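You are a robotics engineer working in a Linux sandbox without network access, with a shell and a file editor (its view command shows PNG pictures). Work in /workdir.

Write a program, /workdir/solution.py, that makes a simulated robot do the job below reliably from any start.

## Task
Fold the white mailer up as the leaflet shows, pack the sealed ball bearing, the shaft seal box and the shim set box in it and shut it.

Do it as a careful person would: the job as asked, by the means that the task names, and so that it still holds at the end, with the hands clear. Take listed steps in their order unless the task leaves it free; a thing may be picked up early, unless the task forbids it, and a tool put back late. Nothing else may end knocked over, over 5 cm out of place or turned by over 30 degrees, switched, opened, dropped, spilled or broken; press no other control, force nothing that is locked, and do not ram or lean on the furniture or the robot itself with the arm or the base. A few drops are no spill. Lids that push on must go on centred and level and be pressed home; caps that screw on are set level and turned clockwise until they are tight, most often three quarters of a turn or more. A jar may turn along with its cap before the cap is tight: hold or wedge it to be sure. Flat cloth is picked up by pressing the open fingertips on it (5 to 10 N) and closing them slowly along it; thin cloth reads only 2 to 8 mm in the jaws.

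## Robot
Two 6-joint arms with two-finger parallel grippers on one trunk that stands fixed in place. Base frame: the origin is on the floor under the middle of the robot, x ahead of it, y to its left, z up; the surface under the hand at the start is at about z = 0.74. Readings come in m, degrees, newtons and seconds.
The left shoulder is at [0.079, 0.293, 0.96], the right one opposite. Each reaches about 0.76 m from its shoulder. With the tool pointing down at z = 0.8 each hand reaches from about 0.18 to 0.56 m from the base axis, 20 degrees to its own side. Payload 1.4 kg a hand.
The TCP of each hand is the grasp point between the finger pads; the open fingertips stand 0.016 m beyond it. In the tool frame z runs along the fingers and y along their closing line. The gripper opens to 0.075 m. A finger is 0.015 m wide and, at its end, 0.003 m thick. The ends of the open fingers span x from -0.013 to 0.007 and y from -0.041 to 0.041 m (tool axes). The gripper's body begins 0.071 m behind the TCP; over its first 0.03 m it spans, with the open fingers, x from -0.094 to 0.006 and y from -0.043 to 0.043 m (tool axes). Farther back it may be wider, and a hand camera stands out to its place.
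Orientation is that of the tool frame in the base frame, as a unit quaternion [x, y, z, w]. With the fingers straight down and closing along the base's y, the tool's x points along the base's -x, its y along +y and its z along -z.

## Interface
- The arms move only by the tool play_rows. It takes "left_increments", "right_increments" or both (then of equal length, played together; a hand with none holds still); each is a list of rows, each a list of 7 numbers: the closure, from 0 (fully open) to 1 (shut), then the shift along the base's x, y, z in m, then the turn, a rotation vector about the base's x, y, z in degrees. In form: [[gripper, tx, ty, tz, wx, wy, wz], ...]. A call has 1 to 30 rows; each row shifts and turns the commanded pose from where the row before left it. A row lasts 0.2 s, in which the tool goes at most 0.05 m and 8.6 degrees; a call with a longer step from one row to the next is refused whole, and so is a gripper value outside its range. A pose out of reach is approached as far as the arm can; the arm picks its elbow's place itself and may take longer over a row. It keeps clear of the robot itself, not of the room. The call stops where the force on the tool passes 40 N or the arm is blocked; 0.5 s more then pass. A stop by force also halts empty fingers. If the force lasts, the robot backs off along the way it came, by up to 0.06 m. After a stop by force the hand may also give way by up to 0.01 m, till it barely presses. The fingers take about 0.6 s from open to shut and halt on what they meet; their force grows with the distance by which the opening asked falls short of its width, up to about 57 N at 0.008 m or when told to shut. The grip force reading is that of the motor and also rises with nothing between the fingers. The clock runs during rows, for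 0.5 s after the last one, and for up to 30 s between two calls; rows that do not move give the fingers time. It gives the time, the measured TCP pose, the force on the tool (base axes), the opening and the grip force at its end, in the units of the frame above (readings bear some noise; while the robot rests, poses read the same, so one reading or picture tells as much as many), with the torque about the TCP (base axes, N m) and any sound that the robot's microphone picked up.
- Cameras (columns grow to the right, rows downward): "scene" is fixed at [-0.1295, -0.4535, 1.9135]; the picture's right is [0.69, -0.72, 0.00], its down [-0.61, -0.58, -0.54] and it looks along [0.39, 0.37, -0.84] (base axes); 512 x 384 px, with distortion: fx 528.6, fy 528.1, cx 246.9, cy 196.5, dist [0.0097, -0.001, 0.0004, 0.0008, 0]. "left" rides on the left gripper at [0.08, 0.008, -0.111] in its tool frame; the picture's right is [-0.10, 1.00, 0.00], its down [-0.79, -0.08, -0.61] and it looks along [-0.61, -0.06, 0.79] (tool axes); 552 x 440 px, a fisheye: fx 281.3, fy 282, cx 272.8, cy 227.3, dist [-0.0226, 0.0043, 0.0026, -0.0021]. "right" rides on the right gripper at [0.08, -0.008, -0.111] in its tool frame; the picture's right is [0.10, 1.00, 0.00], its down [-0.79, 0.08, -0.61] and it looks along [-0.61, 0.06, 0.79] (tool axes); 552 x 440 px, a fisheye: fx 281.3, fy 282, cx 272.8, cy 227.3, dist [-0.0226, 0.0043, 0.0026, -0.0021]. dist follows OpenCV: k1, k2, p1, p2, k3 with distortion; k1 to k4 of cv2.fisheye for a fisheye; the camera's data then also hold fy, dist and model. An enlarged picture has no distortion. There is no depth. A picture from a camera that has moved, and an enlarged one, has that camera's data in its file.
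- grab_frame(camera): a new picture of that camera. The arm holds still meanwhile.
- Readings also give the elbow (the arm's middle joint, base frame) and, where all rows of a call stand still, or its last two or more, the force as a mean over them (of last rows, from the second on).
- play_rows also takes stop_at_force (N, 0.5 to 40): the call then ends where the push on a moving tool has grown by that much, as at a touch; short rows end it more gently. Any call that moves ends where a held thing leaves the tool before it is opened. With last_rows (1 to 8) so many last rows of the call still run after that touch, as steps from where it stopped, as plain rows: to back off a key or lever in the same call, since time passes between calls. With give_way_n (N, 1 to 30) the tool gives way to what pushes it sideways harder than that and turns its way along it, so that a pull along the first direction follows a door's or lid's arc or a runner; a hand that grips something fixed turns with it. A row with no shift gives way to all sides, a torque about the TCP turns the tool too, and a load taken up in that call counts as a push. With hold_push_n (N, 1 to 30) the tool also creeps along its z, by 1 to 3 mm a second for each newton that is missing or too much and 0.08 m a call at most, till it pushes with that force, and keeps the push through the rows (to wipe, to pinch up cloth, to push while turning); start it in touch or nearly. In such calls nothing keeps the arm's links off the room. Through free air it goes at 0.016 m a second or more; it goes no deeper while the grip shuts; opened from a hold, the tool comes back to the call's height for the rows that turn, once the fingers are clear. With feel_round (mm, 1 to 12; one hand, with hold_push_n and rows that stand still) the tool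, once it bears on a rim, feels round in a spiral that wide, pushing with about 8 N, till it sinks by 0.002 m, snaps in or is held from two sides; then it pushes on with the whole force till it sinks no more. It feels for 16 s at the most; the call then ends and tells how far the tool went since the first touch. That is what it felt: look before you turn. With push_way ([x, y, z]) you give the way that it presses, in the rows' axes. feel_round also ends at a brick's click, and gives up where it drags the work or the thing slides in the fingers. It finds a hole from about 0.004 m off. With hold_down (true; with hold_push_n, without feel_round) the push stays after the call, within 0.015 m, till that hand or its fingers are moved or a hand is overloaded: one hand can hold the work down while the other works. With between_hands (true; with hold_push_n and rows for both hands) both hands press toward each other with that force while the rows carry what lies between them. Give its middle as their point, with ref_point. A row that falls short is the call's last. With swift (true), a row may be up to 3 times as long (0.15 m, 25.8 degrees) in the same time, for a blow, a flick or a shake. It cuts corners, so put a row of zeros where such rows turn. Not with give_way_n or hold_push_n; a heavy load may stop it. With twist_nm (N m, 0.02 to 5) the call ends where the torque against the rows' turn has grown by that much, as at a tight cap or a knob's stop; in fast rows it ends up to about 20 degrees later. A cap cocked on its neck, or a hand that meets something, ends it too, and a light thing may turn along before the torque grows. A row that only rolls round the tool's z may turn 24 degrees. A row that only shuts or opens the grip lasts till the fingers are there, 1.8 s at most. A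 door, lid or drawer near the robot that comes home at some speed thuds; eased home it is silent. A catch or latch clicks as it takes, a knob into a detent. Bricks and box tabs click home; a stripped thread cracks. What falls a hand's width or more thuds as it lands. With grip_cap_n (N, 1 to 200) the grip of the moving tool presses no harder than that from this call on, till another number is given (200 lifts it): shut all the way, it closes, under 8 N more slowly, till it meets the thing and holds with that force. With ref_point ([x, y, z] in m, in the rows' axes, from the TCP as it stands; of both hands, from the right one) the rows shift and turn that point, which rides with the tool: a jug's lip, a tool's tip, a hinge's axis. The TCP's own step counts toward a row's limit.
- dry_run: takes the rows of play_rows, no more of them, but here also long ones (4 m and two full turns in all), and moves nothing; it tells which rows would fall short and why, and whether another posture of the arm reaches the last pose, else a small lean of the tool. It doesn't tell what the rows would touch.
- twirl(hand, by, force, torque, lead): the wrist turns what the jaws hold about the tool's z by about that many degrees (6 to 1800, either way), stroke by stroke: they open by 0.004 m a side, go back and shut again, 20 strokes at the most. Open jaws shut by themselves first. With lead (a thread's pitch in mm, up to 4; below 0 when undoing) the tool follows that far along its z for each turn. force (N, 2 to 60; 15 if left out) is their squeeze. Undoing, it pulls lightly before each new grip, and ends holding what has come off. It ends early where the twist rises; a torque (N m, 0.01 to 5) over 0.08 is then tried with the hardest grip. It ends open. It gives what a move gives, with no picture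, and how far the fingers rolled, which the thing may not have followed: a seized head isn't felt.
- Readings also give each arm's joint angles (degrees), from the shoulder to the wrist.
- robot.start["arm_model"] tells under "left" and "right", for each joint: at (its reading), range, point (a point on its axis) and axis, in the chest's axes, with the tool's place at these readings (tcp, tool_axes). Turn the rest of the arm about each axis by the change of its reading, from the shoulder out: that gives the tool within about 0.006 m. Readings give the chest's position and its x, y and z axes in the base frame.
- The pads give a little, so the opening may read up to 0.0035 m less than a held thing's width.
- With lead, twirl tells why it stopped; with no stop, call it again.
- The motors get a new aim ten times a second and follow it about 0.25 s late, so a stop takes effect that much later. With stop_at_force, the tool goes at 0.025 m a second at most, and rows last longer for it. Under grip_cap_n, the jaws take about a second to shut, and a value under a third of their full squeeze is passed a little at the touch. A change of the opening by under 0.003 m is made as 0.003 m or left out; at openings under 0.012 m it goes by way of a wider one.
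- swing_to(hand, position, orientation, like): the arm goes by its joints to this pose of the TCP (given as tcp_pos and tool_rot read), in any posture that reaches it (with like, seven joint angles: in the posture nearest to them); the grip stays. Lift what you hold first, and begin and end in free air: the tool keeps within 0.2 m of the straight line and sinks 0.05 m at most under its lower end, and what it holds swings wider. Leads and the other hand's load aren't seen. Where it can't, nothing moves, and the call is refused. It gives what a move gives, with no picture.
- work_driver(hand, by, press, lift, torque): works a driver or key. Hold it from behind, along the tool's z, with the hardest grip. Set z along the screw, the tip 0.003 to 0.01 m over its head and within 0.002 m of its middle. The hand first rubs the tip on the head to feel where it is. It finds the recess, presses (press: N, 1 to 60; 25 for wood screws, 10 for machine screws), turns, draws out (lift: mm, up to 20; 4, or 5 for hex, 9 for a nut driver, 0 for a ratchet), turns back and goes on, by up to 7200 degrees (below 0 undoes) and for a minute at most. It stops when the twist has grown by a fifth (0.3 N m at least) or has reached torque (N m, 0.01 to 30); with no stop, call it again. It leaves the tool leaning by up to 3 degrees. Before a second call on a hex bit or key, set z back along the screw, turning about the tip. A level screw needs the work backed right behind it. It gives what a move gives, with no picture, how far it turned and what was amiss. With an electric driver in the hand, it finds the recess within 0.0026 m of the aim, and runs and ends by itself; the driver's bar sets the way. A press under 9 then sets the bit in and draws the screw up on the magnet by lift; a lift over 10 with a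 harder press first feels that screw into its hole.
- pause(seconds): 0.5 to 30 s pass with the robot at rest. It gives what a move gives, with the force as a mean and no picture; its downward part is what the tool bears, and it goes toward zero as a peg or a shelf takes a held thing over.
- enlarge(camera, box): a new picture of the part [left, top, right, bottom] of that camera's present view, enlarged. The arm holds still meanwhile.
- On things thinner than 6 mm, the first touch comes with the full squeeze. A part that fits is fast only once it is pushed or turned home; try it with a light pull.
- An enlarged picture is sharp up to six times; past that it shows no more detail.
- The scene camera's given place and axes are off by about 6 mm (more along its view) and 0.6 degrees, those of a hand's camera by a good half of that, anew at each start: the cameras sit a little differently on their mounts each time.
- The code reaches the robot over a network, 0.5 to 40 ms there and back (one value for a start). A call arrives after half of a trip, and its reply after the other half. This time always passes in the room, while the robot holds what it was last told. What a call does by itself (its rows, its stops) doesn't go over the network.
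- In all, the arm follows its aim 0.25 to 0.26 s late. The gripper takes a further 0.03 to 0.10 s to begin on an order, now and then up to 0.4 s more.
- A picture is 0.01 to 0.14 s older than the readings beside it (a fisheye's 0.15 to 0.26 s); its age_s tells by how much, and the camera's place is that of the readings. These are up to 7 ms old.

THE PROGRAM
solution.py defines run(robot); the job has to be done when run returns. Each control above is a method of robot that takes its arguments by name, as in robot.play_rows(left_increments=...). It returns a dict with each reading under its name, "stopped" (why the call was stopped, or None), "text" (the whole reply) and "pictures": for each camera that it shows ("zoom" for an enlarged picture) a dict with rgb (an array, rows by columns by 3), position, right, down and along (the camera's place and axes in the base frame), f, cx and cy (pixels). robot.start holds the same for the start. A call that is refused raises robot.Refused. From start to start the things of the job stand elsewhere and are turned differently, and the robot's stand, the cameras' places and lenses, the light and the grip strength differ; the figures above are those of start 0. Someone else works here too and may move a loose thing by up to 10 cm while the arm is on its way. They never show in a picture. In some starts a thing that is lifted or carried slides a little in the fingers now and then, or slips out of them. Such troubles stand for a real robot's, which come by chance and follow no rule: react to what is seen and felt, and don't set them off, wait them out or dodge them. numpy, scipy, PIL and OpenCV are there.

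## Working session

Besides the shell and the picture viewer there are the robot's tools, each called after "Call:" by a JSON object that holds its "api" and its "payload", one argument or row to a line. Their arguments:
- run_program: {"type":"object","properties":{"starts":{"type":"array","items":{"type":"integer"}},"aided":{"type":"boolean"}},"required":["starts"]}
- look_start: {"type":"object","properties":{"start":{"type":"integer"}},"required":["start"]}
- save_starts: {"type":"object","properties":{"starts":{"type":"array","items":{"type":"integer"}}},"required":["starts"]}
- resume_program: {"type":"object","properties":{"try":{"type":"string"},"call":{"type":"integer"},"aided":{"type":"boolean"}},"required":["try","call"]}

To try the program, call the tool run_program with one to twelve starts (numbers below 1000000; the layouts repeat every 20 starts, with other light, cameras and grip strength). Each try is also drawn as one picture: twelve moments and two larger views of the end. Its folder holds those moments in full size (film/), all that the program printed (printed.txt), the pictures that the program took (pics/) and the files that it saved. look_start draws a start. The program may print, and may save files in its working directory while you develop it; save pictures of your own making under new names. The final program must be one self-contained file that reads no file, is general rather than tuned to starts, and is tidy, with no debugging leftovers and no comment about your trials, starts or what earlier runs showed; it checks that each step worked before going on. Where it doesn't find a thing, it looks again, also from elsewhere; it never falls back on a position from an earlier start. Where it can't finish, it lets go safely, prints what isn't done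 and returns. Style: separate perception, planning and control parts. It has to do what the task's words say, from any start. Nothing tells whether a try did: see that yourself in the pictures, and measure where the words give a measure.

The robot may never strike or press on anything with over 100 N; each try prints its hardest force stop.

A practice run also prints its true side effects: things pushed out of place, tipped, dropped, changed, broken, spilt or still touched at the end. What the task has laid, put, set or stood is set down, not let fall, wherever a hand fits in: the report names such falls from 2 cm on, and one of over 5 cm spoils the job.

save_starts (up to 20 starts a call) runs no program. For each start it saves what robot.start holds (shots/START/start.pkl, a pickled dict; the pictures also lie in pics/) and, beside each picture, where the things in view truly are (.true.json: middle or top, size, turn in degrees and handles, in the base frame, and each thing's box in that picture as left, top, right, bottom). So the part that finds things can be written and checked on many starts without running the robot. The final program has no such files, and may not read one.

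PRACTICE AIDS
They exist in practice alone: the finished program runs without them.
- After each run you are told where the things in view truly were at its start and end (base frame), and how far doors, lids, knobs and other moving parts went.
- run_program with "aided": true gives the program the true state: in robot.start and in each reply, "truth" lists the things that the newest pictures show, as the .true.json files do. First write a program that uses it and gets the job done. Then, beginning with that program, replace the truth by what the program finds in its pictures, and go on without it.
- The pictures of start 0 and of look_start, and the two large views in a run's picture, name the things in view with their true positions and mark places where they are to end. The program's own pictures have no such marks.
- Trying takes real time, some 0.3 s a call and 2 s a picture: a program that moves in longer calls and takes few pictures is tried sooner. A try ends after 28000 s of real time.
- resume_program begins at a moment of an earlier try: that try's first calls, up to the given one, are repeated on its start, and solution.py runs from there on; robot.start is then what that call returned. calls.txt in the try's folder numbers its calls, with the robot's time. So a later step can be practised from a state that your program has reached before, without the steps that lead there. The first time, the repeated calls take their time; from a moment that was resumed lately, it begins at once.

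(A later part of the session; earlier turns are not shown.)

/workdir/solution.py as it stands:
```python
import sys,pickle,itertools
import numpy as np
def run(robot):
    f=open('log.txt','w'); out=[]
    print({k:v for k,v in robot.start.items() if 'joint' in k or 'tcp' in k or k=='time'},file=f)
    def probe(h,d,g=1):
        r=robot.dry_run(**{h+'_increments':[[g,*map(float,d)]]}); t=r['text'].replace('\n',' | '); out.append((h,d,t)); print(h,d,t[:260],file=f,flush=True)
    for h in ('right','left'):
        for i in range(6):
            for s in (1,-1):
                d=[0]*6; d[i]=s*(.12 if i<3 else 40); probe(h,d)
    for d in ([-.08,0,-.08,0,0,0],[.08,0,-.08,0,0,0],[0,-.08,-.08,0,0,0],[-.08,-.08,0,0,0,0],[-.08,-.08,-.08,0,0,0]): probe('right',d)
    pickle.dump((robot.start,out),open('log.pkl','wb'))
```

```bash
cd /workdir && cat sim.py
```

```text
"""own rough offline model (from measurements) with a fake robot API, for checking motions"""
import mujoco, pickle, copy
from dev import *
from model import PANELS, NAMES, TH
from scipy.spatial import ConvexHull
f=lambda v:' '.join(f'{x:.6g}' for x in np.ravel(v))
def boxv(a,b): return np.array([[x,y,z] for x in (a[0],b[0]) for y in (a[1],b[1]) for z in (a[2],b[2])],float)
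def cylv(c,r,z0,z1,n=10): return np.array([[c[0]+r*np.cos(t),c[1]+r*np.sin(t),z] for t in np.arange(n)*2*np.pi/n for z in (z0,z1)])
FING=np.array([(-5,0,16),(7,0,16),(-5,2.6,16),(7,2.6,16),(7,0,-60),(7,24,-48),(7,24,-60),(-85,0,-52),(-85,24,-52),(-85,0,-60),(-85,24,-60)],float)
HAND={'palm':boxv((-94,-43,-88),(6,43,-62)),'motor':cylv((-44.5,0),29,-200,-88),'stick':boxv((-16,-5,-116),(70,5,-106)),'cam':boxv((68,-14,-124),(96,14,-96))}
HL={'F':190,'B':190,'L':175,'T':165,'FE':57,'BE':57,'O':123,'I':117,'W':110}
class Refused(Exception): pass
class Sim:
    Refused=Refused
    def __init__(s,pose=(.33,0,0),err=0.,seed=0,share=.62,stiff=1.3,mu=1.2,items=(),start=11):
        rng=np.random.default_rng(seed); st=pickle.load(open(f'/workdir/shots/{start}/start.pkl','rb')); s.model=st['arm_model']
        s.kin={h:Kin(st['arm_model'][h],np.array([0,0,.96])) for h in HANDS}; s.share=share
        s.off={h:np.radians(rng.normal(0,1,6)*err*np.array([.15,.1,.12,.3,.3,.3])) for h in HANDS}
        s.V={}; A=[]; act=[]; eq=[]; W=[]
        def mesh(n,V,extra=''): s.V[n]=np.array(V); A.append(f'<mesh name="{n}" vertex="{f(V)}"/>'); return f'<geom name="{n}" type="mesh" mesh="{n}" {extra}/>'
        for h,bit in zip(HANDS,(2,4)):
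            K=s.kin[h]; x=''; ct=f'contype="{bit}" conaffinity="1" priority="1"'
            for j in range(6):
                x+=f'<body name="{h}{j}" gravcomp="1"><inertial pos="{f(K.pt[min(j+1,5)])}" mass="{[.5,1,.7,.3,.3,.4][j]}" diaginertia=".001 .001 .001"/><joint name="{h}{j}" pos="{f(K.pt[j])}" axis="{f(K.ax[j])}" armature=".03" damping="{[5,5,5,1,1,1][j]}" frictionloss="{DEAD[j]*KP[j]}" solimpfriction=".999 .9999 .001" solreffriction=".004 1"/>'
                act.append(f'<position name="{h}{j}" joint="{h}{j}" kp="{KP[j]}"/>')
            for n,V in HAND.items(): x+=mesh(f'{h[0]}_{n}',ap(K.M,V/1e3),ct+' friction=".5"')
            for sg,n in ((1,'p'),(-1,'m')):
                x+=f'<body name="{h}{n}" gravcomp="1"><inertial pos="{f(K.M[:3,3])}" mass=".05" diaginertia="1e-5 1e-5 1e-5"/><joint name="{h}{n}" type="slide" axis="{f(sg*K.M[:3,1])}" range="0 .0375" solreflimit=".004 1" solimplimit=".99 .999 .001" damping="300" armature=".2"/>'+mesh(f'{h[0]}_f{n}',ap(K.M,FING*[1,sg,1]/1e3),ct+f' friction="{mu} .005" condim="4"')+'</body>'
                act.append(f'<position name="{h}{n}" joint="{h}{n}" kp="14000" forcerange="-57 57"/>')
            eq.append(f'<joint joint1="{h}p" joint2="{h}m" solref=".004 1" solimp=".99 .999 .001"/>'); W.append(x+'</body>'*6)
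        s.hinges=[n for n in PANELS if n!='base']; s.M0=np.array([stiff*HL[n if n in HL else ('I' if n[1:]=='T' else n[1:])]/1e3 for n in s.hinges]); s.k=s.M0/np.radians(20); s.emax=np.full(len(s.k),np.radians(20))
        def body(n):
            par,pt,ax,out=PANELS[n]; V=np.array([(u/1e3,v/1e3,z) for u,v in out for z in (0,TH)])
            if n[1:] in ('T','I'): V[:,1]=np.sign(V[:,1])*np.clip(abs(V[:,1]),*((.1615,.1679) if n[1]=='T' else (.168,.2287)))
            g=mesh('c_'+n,V,'density="1750" friction=".45"')
            if par is None: x=f'<body name="base" gravcomp=".9" pos="{pose[0]} {pose[1]} .74" euler="0 0 {np.radians(pose[2])}"><joint type="free" name="card" armature="0"/>'
            else:
                k=s.k[s.hinges.index(n)]; x=f'<body name="{n}" gravcomp=".9"><joint name="{n}" pos="{pt[0]/1e3} {pt[1]/1e3} {TH/2}" axis="{ax[0]} {ax[1]} 0" stiffness="{k}" damping="{k*.1}" armature="2e-5" frictionloss="{k*.06}" solimpfriction=".9999 .9999 .001" solreffriction=".004 1" range="-2.2 3.08"/>'
            return x+g+''.join(body(c) for c in PANELS if PANELS[c][0]==n)+'</body>'
        W.append(body('base')); s.items=[i[0] for i in items]
        for n,p,yaw in items:
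            V,ms={'sealed ball bearing':(cylv((0,0),27.5,-10,10,16),.2),'shaft seal box':(boxv((-25,-25,-9),(25,25,9)),.03),'shim set box':(boxv((-35,-20,-8.5),(35,20,8.5)),.05)}[n]
            W.append(f'<body name="{n}" pos="{p[0]} {p[1]} .7505" euler="0 0 {np.radians(yaw)}"><freejoint/>'+mesh('i_'+n,V/1e3,f'mass="{ms}" friction=".45"')+'</body>')
        xml=f'''<mujoco><compiler angle="radian" autolimits="true"/><option timestep=".001" integrator="implicitfast" cone="elliptic" impratio="10"/><default><geom solref=".005 1" solimp=".98 .995 .001"/></default><asset>{''.join(A)}</asset>
<worldbody><geom name="table" type="plane" size="1 1 .1" pos="0 0 .74" friction=".45"/>{''.join(W)}</worldbody><contact>{''.join(f'<exclude body1="base" body2="{a}{b}"/>' for a in 'lr' for b in ('FE','BE'))}</contact><equality>{''.join(eq)}</equality><actuator>{''.join(act)}</actuator></mujoco>'''
        s.m=m=mujoco.MjModel.from_xml_string(xml); s.d=d=mujoco.MjData(m)
        s.qa={h:[m.joint(f'{h}{j}').qposadr[0] for j in range(6)] for h in HANDS}; s.ca={h:m.actuator(f'{h}0').id for h in HANDS}
        s.ha=np.array([m.joint(n).qposadr[0] for n in s.hinges]); s.hj=np.array([m.joint(n).id for n in s.hinges]); s.hd=m.jnt_dofadr[s.hj]; n=len(s.ha); s.rest=np.zeros(n); s.anchor=np.zeros(n); s.sg=np.ones(n); s.latched=set()
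        s.q={h:s.kin[h].q0.copy() for h in HANDS}; s.cmd={h:s.kin[h].M.copy() for h in HANDS}; s.w={h:.0375 for h in HANDS}
        for h in HANDS:
            d.qpos[s.qa[h]]=s.off[h]; d.ctrl[s.ca[h]:s.ca[h]+6]=s.off[h]; d.ctrl[s.ca[h]+6:s.ca[h]+8]=.0375
            for n in 'pm': d.qpos[m.joint(h+n).qposadr[0]]=.0375
        s.ims=[]; s.touch={}; s.view=(-35,30); s.warn=set(); s.step(5); s.start=dict(s.read(),arm_model=s.model,truth=s.truth(),sim=True)
    def step(s,n=1):
        m,d=s.m,s.d
        for _ in range(n):
            mujoco.mj_step(m,d,20); th=d.qpos[s.ha]; y=np.radians(17)
            flip=(th-s.rest)*s.sg<-y; s.anchor[flip]=s.rest[flip]; s.sg[flip]*=-1
            s.rest=s.sg*np.maximum(s.sg*s.rest,s.sg*s.anchor+s.share*(s.sg*(th-s.anchor)-y)); m.qpos_spring[s.ha]=s.rest
            s.emax=np.maximum(s.emax,abs(th-s.rest)); k=s.M0*(.75+.25*s.emax/np.radians(45))/s.emax; m.jnt_stiffness[s.hj]=k; m.dof_damping[s.hd]=k*.1; m.dof_frictionloss[s.hd]=k*.06
            for sd in 'lr':
                ix=[s.hinges.index(sd+c) for c in 'OTI']
                if sd not in s.latched and th[ix].sum()>4.3:
                    p=ap(inv(s.body('base')),ap(s.body(sd+'I'),[0,(.229 if sd=='l' else -.229),TH/2]))
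                    if abs(abs(p[1])-.0917)<.003 and p[2]<.006 and abs(th[ix[0]]-np.pi/2)<.12: s.latched.add(sd)
                if sd in s.latched:
                    m.qpos_spring[s.ha[ix]]=np.pi/2
                    for i in ix: m.jnt_stiffness[m.joint(s.hinges[i]).id]=5; m.dof_damping[m.joint(s.hinges[i]).dofadr[0]]=.05
    def contacts(s):
        out={}; F=np.zeros(6)
        for i in range(s.d.ncon):
            c=s.d.contact[i]; a,b=sorted(s.m.geom(g).name for g in c.geom)
            if b=='table' and a[0] in 'ci': continue
            mujoco.mj_contactForce(s.m,s.d,i,F); out[a+'|'+b]=out.get(a+'|'+b,0)+F[0]
        return out
    def body(s,n): b=s.d.body(n); return T(b.xmat.reshape(3,3),b.xpos)
    def read(s):
        r={'time':s.d.time,'stopped':None,'text':'','chest position':[0,0,.96]}
        for h in HANDS:
            q=s.d.qpos[s.qa[h]]+s.kin[h].q0-s.off[h]; M=s.kin[h].fk(q); a=np.zeros(7); a[J]=np.degrees(q)
            r.update({h+'_tcp_pos':M[:3,3].round(4),h+'_tool_rot':Rot.from_matrix(M[:3,:3]).as_quat(),h+'_joint angles':a.round(1),h+'_wrist_force':np.zeros(3),h+'_wrist_torque':np.zeros(3),h+'_gripper_width':round(float(s.d.joint(h+'p').qpos[0]+s.d.joint(h+'m').qpos[0]),4)})
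        return r
    def truth(s):
        B=s.body('base'); yaw=lambda M:float(np.degrees(np.arctan2(M[1,0],M[0,0])))
        t=[{'name':'white mailer','centre':ap(B,[0,0,TH/2]).round(3).tolist(),'yaw':round(yaw(B)-90),'tilt':round(np.degrees(np.arccos(min(1,B[2,2]))))}]
        t+=[{'name':'white mailer '+NAMES[n],'now':float(np.degrees(s.d.qpos[a]))} for n,a in zip(s.hinges,s.ha)]
        return t+[{'name':n,'centre':s.body(n)[:3,3].round(3).tolist(),'yaw':round(yaw(s.body(n))),'tilt':round(np.degrees(np.arccos(min(1,s.body(n)[2,2]))))} for n in s.items]
    def clear(s):
        segs={}
        for h in HANDS:
            M,p,a=s.kin[h].chain(s.q[h]); L=[(p[2],p[3],.035),(p[3],p[4],.04),(ap(M,[-.0445,0,-.19]),ap(M,[-.0445,0,-.09]),.03),(p[4],p[4]-a[4]*.05*np.sign(a[4]@(p[5]-p[4])),.035)]
            P=[(x+(y-x)*t,r) for x,y,r in L for t in np.linspace(0,1,6)]+[(x,0.) for x in ap(M,[[x,y,z] for x in (-.094,-.044,.006) for y in (-.043,0,.043) for z in (-.06,-.088)]+[[0,0,.016],[.04,0,-.111]])]+[(ap(M,[.082,0,-.111]),.014)]
            segs[h]=(np.array([x for x,r in P]),np.array([r for x,r in P]))
            X,r=segs[h]
            if ((X[:,0]-r<.165)&(X[:,2]-r<.895)).any(): s.warn.add('plank '+h)
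            if ((X[:,2]-r<.745)&(r>.02)).any(): s.warn.add('table '+h)
        (X,r),(Y,q)=segs['left'],segs['right']; return (np.linalg.norm(X[:,None]-Y,axis=2)-r[:,None]-q).min()
    def play_rows(s,left_increments=None,right_increments=None,grip_cap_n=None,**kw):
        rows={h:v for h,v in (('left',left_increments),('right',right_increments)) if v}; n=len(list(rows.values())[0]); d=s.d; gap=1
        for h in rows:
            if grip_cap_n: s.m.actuator_forcerange[s.ca[h]+6:s.ca[h]+8,0]=-min(57,grip_cap_n)
        for i in range(n):
            q0=dict(s.q); wg={}
            for h,R in rows.items():
                r=np.array(R[i]); C=s.cmd[h]; s.cmd[h]=T(rvd(r[4:])@C[:3,:3],C[:3,3]+r[1:4]); s.q[h],e=s.kin[h].ik(s.cmd[h],s.q[h]); wg[h]=(1-r[0])*.0375-(.004 if r[0]>=1 else 0)
                if e>2e-3: s.warn.add('reach '+h)
            for k in range(10):
                for h in rows:
                    d.ctrl[s.ca[h]:s.ca[h]+6]=q0[h]+(s.q[h]-q0[h])*(k+1)/10-s.kin[h].q0+s.off[h]; s.w[h]+=np.clip(wg[h]-s.w[h],-.00125,.00125); d.ctrl[s.ca[h]+6:s.ca[h]+8]=s.w[h]
                s.step()
            gap=min(gap,s.clear())
            for k,v in s.contacts().items(): s.touch[k]=max(v,s.touch.get(k,0))
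        for k in range(25):
            for h in rows: s.w[h]+=np.clip(wg[h]-s.w[h],-.00125,.00125); d.ctrl[s.ca[h]+6:s.ca[h]+8]=s.w[h]
            s.step()
        if gap<.03: s.warn.add(f'arms {gap*1e3:.0f}')
        return s.read()
    def pause(s,seconds): s.step(10); return s.read()
    def grab_frame(s,camera): return dict(s.read(),truth=s.truth(),pictures={camera:{'rgb':s.render()}})
    def report(s):
        t=' '.join(f'{k.replace("c_","").replace("base","b").replace("table","tb").replace("_f","")}:{v:.0f}' for k,v in s.touch.items() if v>.5 and 'fm|' +k[-4:-2]+'fp' not in k)+(' WARN '+str(s.warn) if s.warn else ''); s.touch={}; s.warn=set(); return t
    def render(s,W=420,H=360,sc=900):
        az,el=np.radians(s.view); fw=np.array([np.cos(el)*np.cos(az),np.cos(el)*np.sin(az),-np.sin(el)]); rt=unit(np.cross(fw,[0,0,1])); R=np.array([rt,np.cross(fw,rt),fw]); c=s.body('base')[:3,3]+[.03,0,.07]
        im=np.full((H,W,3),(50,95,65),np.uint8); zb=np.full((H,W),9.); idb=np.zeros((H,W),int)
        if not hasattr(s,'hull'): s.hull={n:ConvexHull(V) for n,V in s.V.items()}
        for gi,(n,V) in enumerate(s.V.items()):
            M=s.body(s.m.body(s.m.geom(n).bodyid[0]).name); X=(ap(M,V)-c)@R.T; P=X[:,:2]*sc+[W/2,H/2]; col=np.array({'c':(240,235,220),'l':(90,110,200),'r':(200,100,90),'i':(220,200,40)}[n[0]])
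            for t,e in zip(s.hull[n].simplices,s.hull[n].equations):
                N=R@M[:3,:3]@e[:3]
                if N[2]>-1e-3: continue
                x0,y0=np.maximum(P[t].min(0).astype(int),0); x1,y1=np.minimum(P[t].max(0).astype(int)+2,[W,H])
                if x1<=x0 or y1<=y0: continue
                mk=np.zeros((y1-y0,x1-x0),np.uint8); cv2.fillConvexPoly(mk,((P[t]-[x0,y0])*16).astype(np.int32),1,shift=4); yy,xx=np.mgrid[y0:y1,x0:x1]
                z=np.clip(X[t[0],2]-(N[0]*(xx-P[t[0],0])+N[1]*(yy-P[t[0],1]))/sc/N[2],X[t,2].min(),X[t,2].max()); k=(mk>0)&(z<zb[y0:y1,x0:x1])
                zb[y0:y1,x0:x1][k]=z[k]; idb[y0:y1,x0:x1][k]=gi+1; im[y0:y1,x0:x1][k]=col*(.55+.45*max(0,N@unit([.4,-.6,-.7])))
        im[1:,1:][(idb[1:,1:]!=idb[:-1,1:])|(idb[1:,1:]!=idb[1:,:-1])]=20
        return im
    KEEP=('rest','anchor','sg','latched','emax','q','cmd','w')
    def snap(s): return copy.deepcopy(dict(qpos=s.d.qpos,qvel=s.d.qvel,ctrl=s.d.ctrl,time=s.d.time,**{k:getattr(s,k) for k in s.KEEP}))
    def load(s,c):
        s.d.qpos[:]=c['qpos']; s.d.qvel[:]=c['qvel']; s.d.ctrl[:]=c['ctrl']; s.d.time=c['time']
        for k in s.KEEP: setattr(s,k,c[k])
        s.m.qpos_spring[s.ha]=s.rest; mujoco.mj_forward(s.m,s.d)
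    def swing_to(s,hand,position,orientation,like=None): return s.read()
if __name__=='__main__':
    t=time.time(); s=Sim(); s.step(100); print(time.time()-t); t=time.time(); s.step(100); print('2 s sim:',time.time()-t,s.truth()[:3]); montage([s.render()],1,'/workdir/tmp/a.png')
```

View /workdir/start0/pics/000_scene.png

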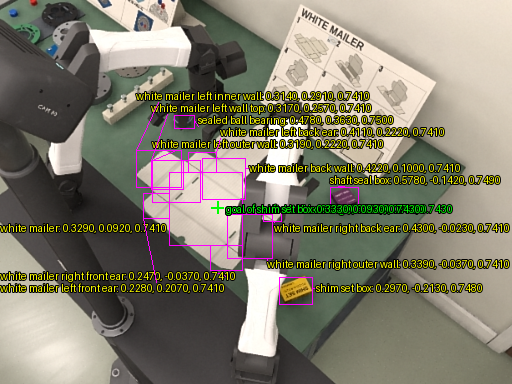

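```bash
cd /workdir && cat dev.py model.py show.py; ls runs/018_start11 runs/018_start11/* | head -60
```

```text
import numpy as np, pickle, os, sys, time, json
from scipy.spatial.transform import Rotation as Rot
import cv2
np.set_printoptions(precision=4, suppress=True, linewidth=170)
HANDS=('left','right')
def rv(v): return Rot.from_rotvec(np.asarray(v,float)).as_matrix()
def rvd(v): return rv(np.radians(v))
def logR(R): return Rot.from_matrix(R).as_rotvec()
def T(R=np.eye(3),p=(0,0,0)):
    M=np.eye(4); M[:3,:3]=R; M[:3,3]=p; return M
def inv(M): return T(M[:3,:3].T,-M[:3,:3].T@M[:3,3])
def ap(M,P): return np.asarray(P,float)@M[:3,:3].T+M[:3,3]
def unit(v): v=np.asarray(v,float); return v/np.linalg.norm(v)
def frame(z,x):
    z=unit(z); x=np.asarray(x,float); x=unit(x-z*(x@z)); return np.column_stack([x,np.cross(z,x),z])
DOWN=frame([0,0,-1],[-1,0,0])
def Rz(d): return rvd([0,0,d])
def Ry(d): return rvd([0,d,0])
def Rx(d): return rvd([d,0,0])
J=[0,1,3,4,5,6]
class Kin:
    def __init__(s,m,chest):
        s.q0=np.radians(np.array(m['at'])[J]); s.lim=np.radians(np.array(m['range'])[J])
        s.pt=np.array(m['point'])[J]+chest; s.ax=np.array([unit(m['axis'][j]) for j in J])
        U,_,V=np.linalg.svd(np.array(m['tool_axes']).T)
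        s.M=T(U@V,np.array(m['tcp'])+chest)
    def chain(s,q):
        G=np.eye(4); pts=[];axs=[]
        for i in range(6):
            pts.append(ap(G,s.pt[i])); axs.append(G[:3,:3]@s.ax[i])
            R=cv2.Rodrigues(s.ax[i]*(q[i]-s.q0[i]))[0]; G=G@T(R,s.pt[i]-R@s.pt[i])
        return G@s.M,np.array(pts),np.array(axs)
    def fk(s,q): return s.chain(q)[0]
    def jac(s,q):
        M,p,a=s.chain(q); return M,np.vstack([np.cross(a,M[:3,3]-p).T,a.T])
    def ik(s,G,q=None,it=60):
        q=s.q0.copy() if q is None else q.copy()
        W=np.array([1,1,1,.2,.2,.2])
        for _ in range(it):
            M,Jm=s.jac(q); e=np.r_[G[:3,3]-M[:3,3],cv2.Rodrigues(G[:3,:3]@M[:3,:3].T)[0].ravel()]*W
            if np.linalg.norm(e)<2e-5: break
            Jw=Jm*W[:,None]; d=np.linalg.solve(Jw.T@Jw+1e-5*np.eye(6),Jw.T@e)
            d*=min(1,0.4/max(1e-9,abs(d).max())); q=np.clip(q+d,s.lim[:,0],s.lim[:,1])
        return q,np.linalg.norm(e)
def read_pose(r,h): return T(Rot.from_quat(r[h+'_tool_rot']).as_matrix(),r[h+'_tcp_pos'])
def read_q(r,h): return np.radians(np.array(r[h+'_joint angles'])[J])
def cam_pose(p):
    U,_,V=np.linalg.svd(np.column_stack([p['right'],p['down'],p['along']])); return T(U@V,p['position'])
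def project(p,P,C=None):
    C=cam_pose(p) if C is None else C
    X=ap(inv(C),P); m=p.get('model'); k=p.get('dist')
    if m=='fisheye':
        r=np.hypot(X[...,0],X[...,1])+1e-12; t=np.arctan2(r,X[...,2]); t2=t*t
        d=t*(1+t2*(k[0]+t2*(k[1]+t2*(k[2]+t2*k[3]))))/r; x=X[...,0]*d; y=X[...,1]*d
    else:
        z=np.maximum(X[...,2],1e-3); x=X[...,0]/z; y=X[...,1]/z
        if m=='radial':
            r2=x*x+y*y; d=1+r2*(k[0]+r2*(k[1]+r2*k[4]))
            x,y=x*d+2*k[2]*x*y+k[3]*(r2+2*x*x), y*d+k[2]*(r2+2*y*y)+2*k[3]*x*y
    return np.stack([p['f']*x+p['cx'],p.get('fy',p['f'])*y+p['cy']],-1)
def lerpT(A,B,t):
    return T(rv(t*logR(B[:3,:3]@A[:3,:3].T))@A[:3,:3],A[:3,3]*(1-t)+B[:3,3]*t)
class Dev:
    def __init__(s,robot,state=None):
        s.robot=robot; s.r=robot.start; s.log=[]; s.f=open('log.txt','w'); s.truth={}; s.n=0
        s.cmd={h:read_pose(s.r,h) for h in HANDS}; s.g={h:round(1-s.r[h+'_gripper_width']/0.075,2) for h in HANDS}
        s.g={h:min(1,max(0,v)) for h,v in s.g.items()}
        if 'arm_model' in s.r: s.kin={h:Kin(s.r['arm_model'][h],np.array(s.r['chest position'])) for h in HANDS}
        s.upd(s.r)
    def p(s,*a): print(*a,file=s.f,flush=True)
    def upd(s,r):
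        for t in r.get('truth',[]) or []: s.truth[t['name'].replace('white mailer ','')]=t
    def pose(s,h): return read_pose(s.r,h)
    def F(s,h): return np.array(s.r[h+'_wrist_force'])
    def rows(s,h,poses,gs):
        out=[];A=s.cmd[h]
        for B,g in zip(poses,gs):
            out.append([float(g)]+list(map(float,B[:3,3]-A[:3,3]))+list(map(float,np.degrees(logR(B[:3,:3]@A[:3,:3].T))))); A=B
        return out
    def play(s,paths,grips=None,**kw):
        n=max(len(v) for v in paths.values()); grips=grips or {}
        for i in range(0,n,30):
            a={};end={}
            for h,P in paths.items():
                P=(list(P)+[P[-1]]*n)[:n][i:i+30]; g=grips.get(h,s.g[h]); g=[g]*n if np.isscalar(g) else (list(g)+[g[-1]]*n)[:n]
                a[h+'_increments']=s.rows(h,P,g[i:i+30]); end[h]=(P[-1],g[i:i+30][-1])
            r=s.robot.play_rows(**a,**kw); s.r=r; s.n+=1
            for h in paths: s.cmd[h],s.g[h]=end[h]
            s.log.append(('move',{k:v for k,v in r.items() if k not in('pictures','truth')},dict(s.cmd),kw))
            note=[x for x in r['text'].split('\n') if not x.startswith(('left_','right_','chest','time')) and 'allow a turn' not in x]
            if note: s.p('  NOTE',note)
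            if any('out of reach' in x for x in note): r['stopped']=r['stopped'] or 'reach'
            if r['stopped']:
                s.p('  STOPPED',r['stopped'])
                for h in paths: s.cmd[h]=s.pose(h)
                break
        return s.r
    def seg(s,A,B,step=0.03,deg=7):
        n=int(max(1,np.ceil(max(np.linalg.norm(B[:3,3]-A[:3,3])/step,np.degrees(np.linalg.norm(logR(B[:3,:3]@A[:3,:3].T)))/deg)-1e-6)))
        return [lerpT(A,B,(i+1)/n) for i in range(n)]
    def via(s,h,Ts,step=0.03,deg=7):
        out=[];A=s.cmd[h]
        for B in Ts: out+=s.seg(A,B,step,deg); A=B
        return out
    def go(s,step=0.03,deg=7,grips=None,kw={},**tg):
        return s.play({h:s.via(h,v if isinstance(v,list) else [v],step,deg) for h,v in tg.items()},grips,**kw)
    def settle(s,h,G,n=3,tol=0.0012):
        for _ in range(n):
            M=s.pose(h); e=G[:3,3]-M[:3,3]
            if np.linalg.norm(e)<tol: break
            C=s.cmd[h].copy(); C[:3,3]+=e; C[:3,:3]=rv(0.7*logR(G[:3,:3]@M[:3,:3].T))@C[:3,:3]; s.go(**{h:C})
    def grip(s,h,g,n=3,**kw): return s.play({h:[s.cmd[h]]*n},{h:g},**kw)
    def pic(s,cam,box=None,tag=''):
        r=s.robot.grab_frame(camera=cam) if box is None else s.robot.enlarge(camera=cam,box=[int(b) for b in box])
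        s.upd(r); p=dict(list(r['pictures'].values())[0]); s.n+=1
        s.log.append(('pic',cam,p,r.get('truth'),{k:v for k,v in s.r.items() if k not in('pictures','truth')},tag)); return p
    def angles(s):
        ab=lambda n:''.join(w[0] for w in n.split()).upper()
        return ' '.join(f"{ab(n)}={t['now']:.0f}" for n,t in s.truth.items() if 'now' in t and abs(t['now'])>0.5)+f" box {s.truth['white mailer']['centre']} {s.truth['white mailer']['yaw']} t{s.truth['white mailer']['tilt']}"
    def save(s): pickle.dump((s.robot.start,s.log),open('log.pkl','wb'))
def box_frame(truth):
    t=truth['white mailer']; return T(Rz(t['yaw']+90),[t['centre'][0],t['centre'][1],0.74])
def montage(ims,cols,path,scale=1):
    h=max(i.shape[0] for i in ims); w=max(i.shape[1] for i in ims); rows=-(-len(ims)//cols)
    M=np.zeros((rows*h,cols*w,3),np.uint8)
    for k,i in enumerate(ims): M[k//cols*h:k//cols*h+i.shape[0],k%cols*w:k%cols*w+i.shape[1]]=i[...,:3]
    if scale!=1: M=cv2.resize(M,None,fx=scale,fy=scale,interpolation=cv2.INTER_AREA if scale<1 else cv2.INTER_CUBIC)
    cv2.imwrite(path,M[...,::-1])
def last_run():
    import glob; return sorted(glob.glob('/workdir/runs/*'))[-1]

KP=np.array([75,75,75,10,10,10.]); DEAD=np.radians([0.35,1.4,0.9,0.8,1.0,0.6]); SAG=np.radians([0,.03,.08,1.0,1.0,.8])
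def grav(K,q):
    M,p,a=K.chain(q); ms=[(1.5,(p[1]+p[2])/2,1),(1.0,(p[2]+p[3])/2,2),(.45,p[3],3),(.4,p[4],4),(.7,ap(M,[-.04,0,-.1]),5)]
    return np.array([sum(np.cross(c-p[j],[0,0,-9.81*m])@a[j] for m,c,l in ms if l>=j) for j in range(6)])
class Ctl(Dev):
    """true-pose control with joint friction feed-forward"""
    def __init__(s,robot,off,start=None):
        super().__init__(robot)
        st=pickle.load(open(f'/workdir/shots/{start}/start.pkl','rb')) if 'arm_model' not in robot.start else robot.start
        s.kin={h:Kin(st['arm_model'][h],np.array(st['chest position'])) for h in HANDS}
        s.off={h:np.radians(off[h]) for h in HANDS}
        s.qd={h:read_q(s.r,h) for h in HANDS}; s.dir={h:np.zeros(6) for h in HANDS}; s.bias={h:np.zeros(6) for h in HANDS}
        s.force={h:np.zeros(3) for h in HANDS}; s.pt={h:np.array([0,0,.016]) for h in HANDS}
        s.goal={h:s.true(h) for h in HANDS}; s.B=box_frame(s.truth) if 'white mailer' in s.truth else None
    def true(s,h,q=None):
        q=read_q(s.r,h) if q is None else q; K=s.kin[h]; return K.fk(q+s.off[h]+SAG*grav(K,q))
    def solve(s,h,G,q):
        K=s.kin[h]; e=s.off[h]+SAG*grav(K,q); qt,err=K.ik(G,q+e); q=qt-e
        if err>2e-3 or (q<K.lim[:,0]+.02).any() or (q>K.lim[:,1]-.02).any(): s.p('  REACH',h,round(err,4),np.degrees(q).round(0))
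        return np.clip(q,K.lim[:,0]+.03,K.lim[:,1]-.03)
    def mv(s,step=0.02,deg=5,grips=None,kw={},ff=True,force={},**tg):
        paths={}
        for h,Ts in tg.items():
            Ts=Ts if isinstance(Ts,list) else [Ts]; A=s.goal[h]; P=[]
            for G in Ts: P+=s.seg(A,G,step,deg); A=G
            s.goal[h]=A; out=[]; q=s.qd[h]; last=s.cmd[h]
            F0=s.force[h]; F1=s.B[:3,:3]@np.array(force[h],float) if h in force else F0; s.force[h]=F1
            if h in force: P=P+[P[-1]]*max(0,3-len(P))
            for i,G in enumerate(P):
                qn=s.solve(h,G,q); dq=qn-q; q=qn
                if ff: s.dir[h]=np.clip(s.dir[h]+dq/np.radians(.15),-1,1)
                F=F0+(F1-F0)*min(1,(i+1)/3); M,Jm=s.kin[h].jac(q); tau=Jm.T@np.r_[F,np.cross(M[:3,:3]@s.pt[h],F)]
                C=s.kin[h].fk(q+DEAD*s.dir[h]+s.bias[h]+tau/KP); out+=s.seg(last,C,.045,8); last=C
            s.qd[h]=q; paths[h]=out
        r=s.play(paths,grips,**kw)
        if r['stopped']:
            for h in tg: s.sync(h)
        return r
    def sync(s,h):
        s.qd[h]=read_q(s.r,h); s.dir[h]=np.zeros(6); s.bias[h]=np.zeros(6); s.goal[h]=s.true(h); s.cmd[h]=s.pose(h)
    def fix(s,*hs,n=3,tol=0.001):
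        for _ in range(n):
            paths={}
            for h in hs:
                e=s.qd[h]-read_q(s.r,h)
                if np.linalg.norm(s.true(h)[:3,3]-s.goal[h][:3,3])<tol: continue
                for j in range(6):
                    if abs(e[j])<np.radians(.12): continue
                    if np.sign(e[j])*s.dir[h][j]>.99: s.bias[h][j]+=e[j]*.9
                    else: s.dir[h][j]=np.sign(e[j]); s.bias[h][j]+=e[j]*.3
                paths[h]=s.seg(s.cmd[h],s.kin[h].fk(s.qd[h]+DEAD*s.dir[h]+s.bias[h]),.045,8); paths[h]+=paths[h][-1:]
            if not paths: break
            s.play(paths)
    def tip(s,h,pt=(0,0,.016)): return ap(inv(s.B),ap(s.true(h),pt))*1e3
    def at(s,R,p,pt=(0,0,.016)):
        R=s.B[:3,:3]@R; return T(R,ap(s.B,np.array(p)/1e3)-R@np.array(pt))
    def st(s,tag,h,pt=(0,0,.016),cam=None):
        if cam:
            for c in cam.split(): s.pic(c,tag=tag)
        s.p(f"{tag} {h[0]} tip {s.tip(h,pt).round(1)} goal {(ap(inv(s.B),ap(s.goal[h],pt))*1e3).round(0)} F {s.F(h)} w {s.r[h+'_gripper_width']}",s.angles() if cam else '')
OFF11={'left':[-1.1,0.5,-0.6,2.7,2.9,0.3],'right':[-0.1,-1.0,0.9,-1.6,-0.3,-0.4]}
from dev import *
from scipy.ndimage import map_coordinates
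TH=0.0026
def mir(P): return [(u,-v) for u,v in P][::-1]
def sym(P): return P+mir(P)
def flipu(P): return [(-u,v) for u,v in P][::-1]
EAR=[(64.6,94.8),(122,94.8),(120.1,127.5),(106,152.3),(69,152.3),(64.6,148.2)]
WING=[(127.2,86.8),(237.4,86.8),(218.3,140.7),(176.6,140.7),(161.8,132),(150.8,124.2),(139.6,114.2),(132.6,105.2),(128.4,96.2)]
# name: parent, hinge point, hinge axis, outline
PANELS={'base':(None,None,None,[(-61.5,-98.3),(61.5,-98.3),(61.5,98.3),(-61.5,98.3)]),
 'F':('base',(-61.5,0),(0,1),sym([(-113.3,0.01),(-115,6.4),(-119,10.2),(-124.2,11.5),(-124.2,95),(-61.5,95)])[::-1]),
 'B':('base',(61.5,0),(0,-1),[(61.5,-95),(124.8,-95),(124.8,95),(61.5,95)]),
 'L':('B',(124.8,0),(0,-1),[(124.8,-87.3),(244,-87.3),(244,87.3),(124.8,87.3)]),
 'T':('L',(244,0),(0,-1),sym([(300.6,60.6),(298.8,69.2),(293.8,76.6),(286.6,81.2),(278.4,82.7),(244,82.7)]))}
for s,sg in (('l',1),('r',-1)):
    f=(lambda P:P) if sg>0 else mir
    PANELS[s+'FE']=('F',(0,sg*94.8),(sg,0),f(flipu(EAR)))
    PANELS[s+'BE']=('B',(0,sg*94.8),(sg,0),f(EAR))
    PANELS[s+'O']=('base',(0,sg*98.3),(sg,0),f([(-61.5,98.3),(61.5,98.3),(62.8,104.5),(62.8,161.4),(-62.8,161.4),(-62.8,104.5)]))
    PANELS[s+'T']=(s+'O',(0,sg*161.4),(sg,0),f([(-58.6,161.4),(58.6,161.4),(58.5,168),(-58.5,168)]))
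    PANELS[s+'I']=(s+'T',(0,sg*168),(sg,0),f([(-58.5,168),(58.5,168),(55.8,228.9),(-55.8,228.9)]))
    PANELS[s+'W']=('L',(0,sg*86.8),(sg,0),f(WING))
NAMES={'F':'front wall','B':'back wall','L':'lid','T':'tuck'}
for s,w in (('l','left'),('r','right')):
    NAMES.update({s+'FE':w+' front ear',s+'BE':w+' back ear',s+'O':w+' outer wall',s+'T':w+' wall top',s+'I':w+' inner wall',s+'W':w+' lid wing'})
def panel_frames(ang):
    Fr={'base':np.eye(4)}
    for n,(par,pt,ax,_) in PANELS.items():
        if par is None: continue
        R=rvd(np.array([*ax,0.])*ang.get(n,0)); p=np.array([pt[0]/1e3,pt[1]/1e3,TH/2]); Fr[n]=Fr[par]@T(R,p-R@p)
    return Fr
HALF=[(-113.3,0),(-115,6.4),(-119,10.2),(-124.2,11.5),(-124.2,95),(-122,96.5),(-120.1,127.5),(-106,152.3),(-69,152.3),(-64.6,148.2),None,(-62.8,153),(-62.8,161.4),(-58.6,162),(-55.8,228.9),(-45,228.9),None,(-19,228.9),(19,228.9),None,(45,228.9),(55.8,228.9),(58.6,162),(62.8,161.4),(62.8,153),None,(64.6,148.2),(69,152.3),(106,152.3),(120.1,127.5),(121.3,108),None,(132.6,105.2),(139.6,114.2),(150.8,124.2),(161.8,132),(176.6,140.7),(218.3,140.7),(237.2,88),(244,87.3),None,(246,82.7),(278.4,82.7),(286.6,81.2),(293.8,76.6),(298.8,69.2),(300.6,60.6),(300.6,0)]
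def outline_samples(step=5.):
    P=[];N=[]
    for a,b in zip(HALF[:-1],HALF[1:]):
        if a is None or b is None: continue
        a=np.array(a);b=np.array(b);L=np.linalg.norm(b-a); n=int(round(L/step))
        t=(b-a)/L
        for i in range(n):
            p=a+(b-a)*(i+.5)/n
            for sg in (1,-1): P.append([p[0]/1e3,sg*p[1]/1e3,TH]); N.append([-t[1],sg*t[0],0])
    return np.array(P),np.array(N)
OP,ON=outline_samples()
def fit_flat(p,C,ranges=(30,20,12,8,5,3,3),show=None):
    """C: camera pose in box frame (initial). returns refined, rms px, n"""
    rgb=p['rgb'].astype(np.float32); g=(rgb[...,0]+rgb[...,2])/2; g=cv2.GaussianBlur(g,(0,0),.7); H,W=g.shape
    for rg in ranges:
        q=project(p,OP,C); tq=project(p,OP+np.cross(ON,[0,0,1])*1e-3,C)-q; n=np.stack([-tq[:,1],tq[:,0]],1); n/=np.linalg.norm(n,axis=1)[:,None]
        n*=np.sign(((project(p,OP+ON*1e-3,C)-q)*n).sum(1))[:,None]
        s=np.arange(-rg-3,rg+3.01,.5); S=q[:,None]+n[:,None]*s[None,:,None]
        I=map_coordinates(g,[S[...,1],S[...,0]],order=1,mode='nearest')
        Gm=map_coordinates(rgb[...,1],[S[...,1],S[...,0]],order=1,mode='nearest')
        hi=np.percentile(g,90)
        d=(I[:,:-4]-I[:,4:]); sc=s[2:-2]
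        i=np.argmax(d[:,4:-4],1)+4; k=np.arange(len(q)); a,b,c=d[k,i-1],d[k,i],d[k,i+1]
        off=sc[i]+.5*np.clip(.5*(a-c)/np.minimum(a-2*b+c,-1e-6),-1,1)
        out=np.minimum(i+2+8,I.shape[1]-1)
        ok=(b>25)&(q[:,0]>4)&(q[:,0]<W-5)&(q[:,1]>4)&(q[:,1]<H-5)&(Gm[k,out]>I[k,out]*1.12)
        tgt=q+n*off[:,None]
        for it in range(4):
            q0=project(p,OP[ok],C); r=((q0-tgt[ok])*n[ok]).sum(1)
            Jm=np.stack([((project(p,OP[ok],C@T(rv(e[:3]),e[3:]))-q0)*n[ok]).sum(1)/1e-5 for e in np.eye(6)*1e-5],1)
            w=1/(1+(r/max(.5,rg/5))**2); A=Jm.T@(Jm*w[:,None])+np.diag([1,1,1,10,10,10])*rg*30
            x=-np.linalg.solve(A,Jm.T@(w*r)); C=C@T(rv(x[:3]),x[3:])
    inl=abs(r)<1
    if show is not None:
        im=p['rgb'].copy()
        for a,o in zip(project(p,OP,C),ok): cv2.circle(im,tuple(int(round(z*8)) for z in a),6,(255,0,0) if o else (0,0,255),-1,shift=3)
        show.append(im)
    return C,float(np.sqrt(np.mean(r[inl]**2))),int(inl.sum()),int(ok.sum())
import sys; sys.path.insert(0,'/workdir')
from dev import *
import argparse
a=argparse.ArgumentParser(); a.add_argument('-r',default=None); a.add_argument('-i',default=None); a.add_argument('-c',default=None); a.add_argument('-n',type=int,default=4); a.add_argument('-s',type=float,default=.7); a.add_argument('-crop',default=None); a.add_argument('-t',default=None); a=a.parse_args()
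import glob
run=last_run() if a.r is None else glob.glob(f'/workdir/runs/{a.r}*')[0]
st,log=pickle.load(open(run+'/log.pkl','rb'))
P=[l for l in log if l[0]=='pic' and (a.c is None or l[1] in a.c.split(',')) and (a.t is None or l[5] in a.t.split(','))]
idx=list(range(len(P)))
if a.i: idx=eval('idx['+a.i+']') if ':' in a.i else [idx[int(x)] for x in a.i.split(',')]
ims=[]
for i in idx:
    im=P[i][2]['rgb'].copy()
    if a.crop: x0,y0,x1,y1=map(int,a.crop.split(',')); im=im[y0:y1,x0:x1].copy()
    cv2.putText(im,f'{i} {P[i][1][0]} {P[i][5]}',(4,18),0,.6,(255,255,0),2); ims.append(im)
montage(ims,a.n,'/workdir/tmp/a.png',a.s); print(run,len(P))
runs/018_start11/calls.txt
runs/018_start11/film.png
runs/018_start11/log.pkl
runs/018_start11/log.txt
runs/018_start11/printed.txt
runs/018_start11/solution.py

runs/018_start11:
calls.txt
film
film.png
log.pkl
log.txt
pics
printed.txt
solution.py

runs/018_start11/film:
00_0s.png
01_5s.png
02_12s.png
03_23s.png
04_29s.png
05_36s.png
06_41s.png
07_48s.png
08_55s.png
09_69s.png
10_75s.png
11_79s.png

runs/018_start11/pics:
028_right.json
028_right.png
032_right.json
032_right.png
044_right.json
044_right.png
046_left.json
046_left.png
049_left.json
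049_left.png
051_left.json
051_left.png
053_left.json
053_left.png
056_left.json
056_left.png
058_left.json
058_left.png
060_left.json
060_left.png
064_left.json
064_left.png
066_left.json
066_left.png
070_right.json
070_right.png
```

```bash
cd /workdir && cat runs/018_start11/log.txt runs/018_start11/printed.txt; cat runs/018_start11/solution.py; python3 show.py -r 018 -n 4 -s .62
```

```text
[9] wing up r tip[195.9 -94.9  36.1] err[  1.   18.9 -11.9] w75.0 RLW=78 box 331,-1,2 y0 t0  
[12] wing free r tip[ 200.9 -150.2   74. ] err[ 5.9 -0.2 -6. ] w75.0 RLW=38 box 331,-1,2 y0 t0  
== wing done: call 13 t=39
  NOTE 18 None ["left hand out of reach, approached as far as the arm can: row 6 (row 6: the arm would meet the robot's body; short by 0.004 m and 1.0 degrees)"]
[22] pinched r tip[ 171.  -100.5   12. ] err[ 1.  -0.2  0.3] w2.2 RLW=37 box 331,-1,1 y0 t0  
[24] back [45.  0. 30.] r tip[ 137.3 -101.7   76.4] err[ 5.2 -0.2 -7.7] w2.2 BW=37 L=5 RLW=31 box 331,-1,1 y0 t0  
   F [3.6, -2.0, -3.6] [-0.3, 0.03, 0.0] [6.4, 38.1, 0.0, 115.4, -15.8, 34.7, 3.9]
[26] back [80.  0. 32.] r tip[  73.6 -101.6  107.1] err[ 2.  -0.5 -2.7] w2.2 BW=77 RLW=31 box 331,-1,1 y0 t0  
   F [3.5, -2.7, 2.1] [-0.23, -0.11, -0.06] [9.1, 30.4, 0.0, 151.4, -75.5, 39.2, -0.5]
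[28] back [ 80. -20.  32.] r tip[  93.4 -101.7  104.2] err[ 6.1 -0.4 -3.1] w2.2 BW=72 L=-13 RLW=32 box 331,-1,2 y0 t0  
   F [5.7, -1.3, -5.3] [0.18, -0.59, -0.42] [8.3, 25.4, 0.0, 138.7, -42.3, 38.9, 3.3]
[30] back [ 80. -45.  32.] r tip[ 109.  -101.4   93.5] err[ 4.6 -0.1 -3.4] w2.2 BW=70 L=-35 RLW=33 box 331,-1,1 y0 t0  
   F [5.2, -1.3, -1.3] [-0.08, -0.6, -0.32] [7.2, 32.0, 0.0, 117.3, -5.1, 36.3, 5.6]
[32] back [110. -70.  32.] r tip[  48.2 -102.9   83.1] err[-20.5  -1.7 -13.7] w2.2 BW=127 L=-95 RLW=32 box 330,-2,1 y-1 t0  
   F [7.5, -3.1, -0.2] [0.14, -0.4, -0.45] [8.2, 25.7, 0.0, 131.4, -10.7, 36.6, 6.9]
[34] back [140. -95.  35.] r tip[  24.3 -105.6   74.7] err[-13.8  -4.8  -6.2] w2.0 BW=141 LBE=-11 L=-99 RBE=-11 RLW=34 box 327,-2,1 y-2 t0  
   F [8.3, -1.2, 6.9] [0.25, -0.21, -0.22] [9.9, 20.8, 0.0, 143.7, -25.2, 41.2, 6.8]
  NOTE 35 None ["right hand out of reach, approached as far as the arm can: row 2 (row 2: the arm would meet the robot's body; short by 0.004 m and 1.0 degrees)"]
[36] back [ 168. -118.   35.] r tip[  19.5 -105.7   69.4] err[0. 0. 0.] w2.2 BW=146 LBE=-24 L=-103 RBE=-24 RLW=33 box 327,-2,1 y-2 t0  
   F [4.6, -7.3, 17.0] [-0.07, 0.0, 0.14] [10.1, 21.5, 0.0, 146.1, -29.8, 41.4, 6.7]
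  NOTE 38 None ["right hand out of reach, approached as far as the arm can: row 1 (row 1: the arm would meet the robot's body; short by 0.027 m and 4.0 degrees)"]
[39] back return r tip[  18.5 -105.9   67. ] err[0. 0. 0.] w2.2 BW=149 LBE=-32 L=-106 RBE=-36 RLW=33 box 327,-2,1 y-2 t0  
[41] back free r tip[ -12.7 -172.8   72.6] err[-69.5 -10.9 -50.7] w29.7 BW=78 LBE=-14 L=-106 RBE=-16 RLW=33 box 327,-2,1 y-2 t0  
[44] parked r tip[ -72.5 -246.8  184.6] err[-71.6  -7.8 -45.4] w29.7 BW=78 LBE=-14 L=-106 RBE=-16 RLW=33 box 309,19,1 y-3 t0  
== back done: call 45 t=79
import sys
sys.path.insert(0,'/workdir')
from exp import run
/workdir/runs/018_start11 13
```

View /workdir/tmp/a.png

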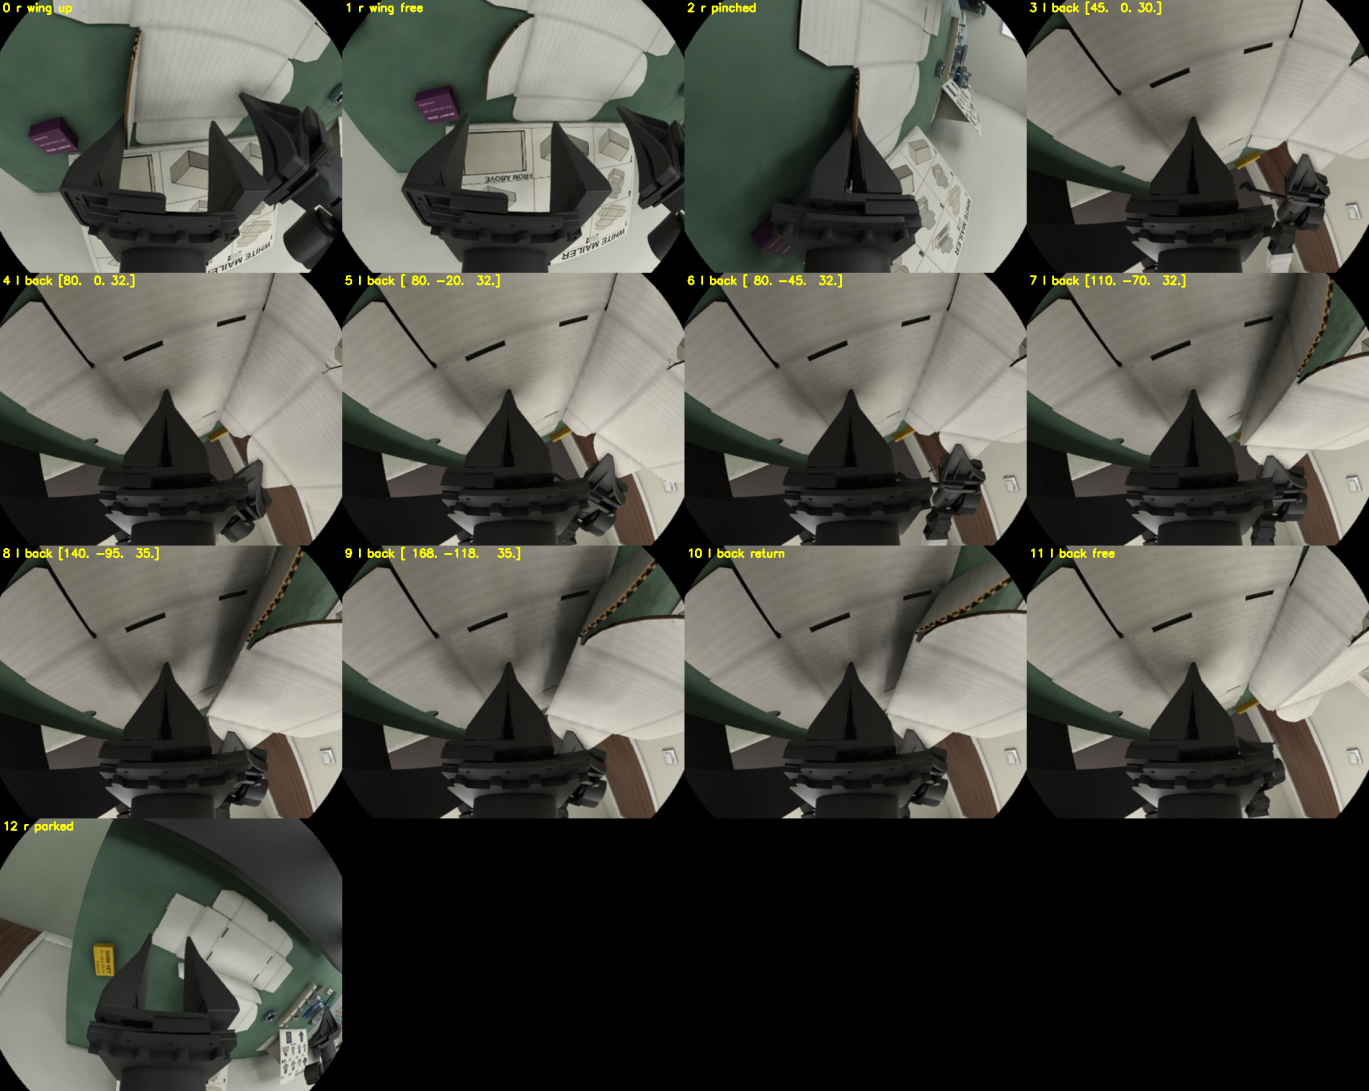

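```bash
cd /workdir && sed -i 's/stiff=1.3,mu=1.2/stiff=1.2,mu=1.7/' sim.py && time python3 exp.py wing -v 0,10
```

```text
-- wing
[1] go l(183,58,14) e(-2,3,-4) w-0 r(193,-141,9) e(-2,-3,-4) w30 box=331,-0,0,y0,t0 
[5] hold l(184,54,7) e(-0,-1,1) w-0  L|lm:15
[7] 45 r(194,-126,6) e(-1,-1,3) w30 box=331,0,0,y0,t0 L|lm:18 rm|tb:2 rW|rm:7
[9] 46 r(195,-81,61) e(1,17,7) w30 RLW=28 L|lm:17 rW|rm:7
[11] 53 r(194,-52,55) e(-0,15,4) w30  L|lm:16
[13] 54 r(195,-135,50) e(1,-2,1) w30  L|lm:16
[14] let_go l(185,54,24) e(1,-2,2) w-0  L|lm:15
== wing done: call 14 t=20 RLW=28 box=331,0,0,y0,t0
real	0m3.700s
user	0m2.895s
sys	0m0.222s
```

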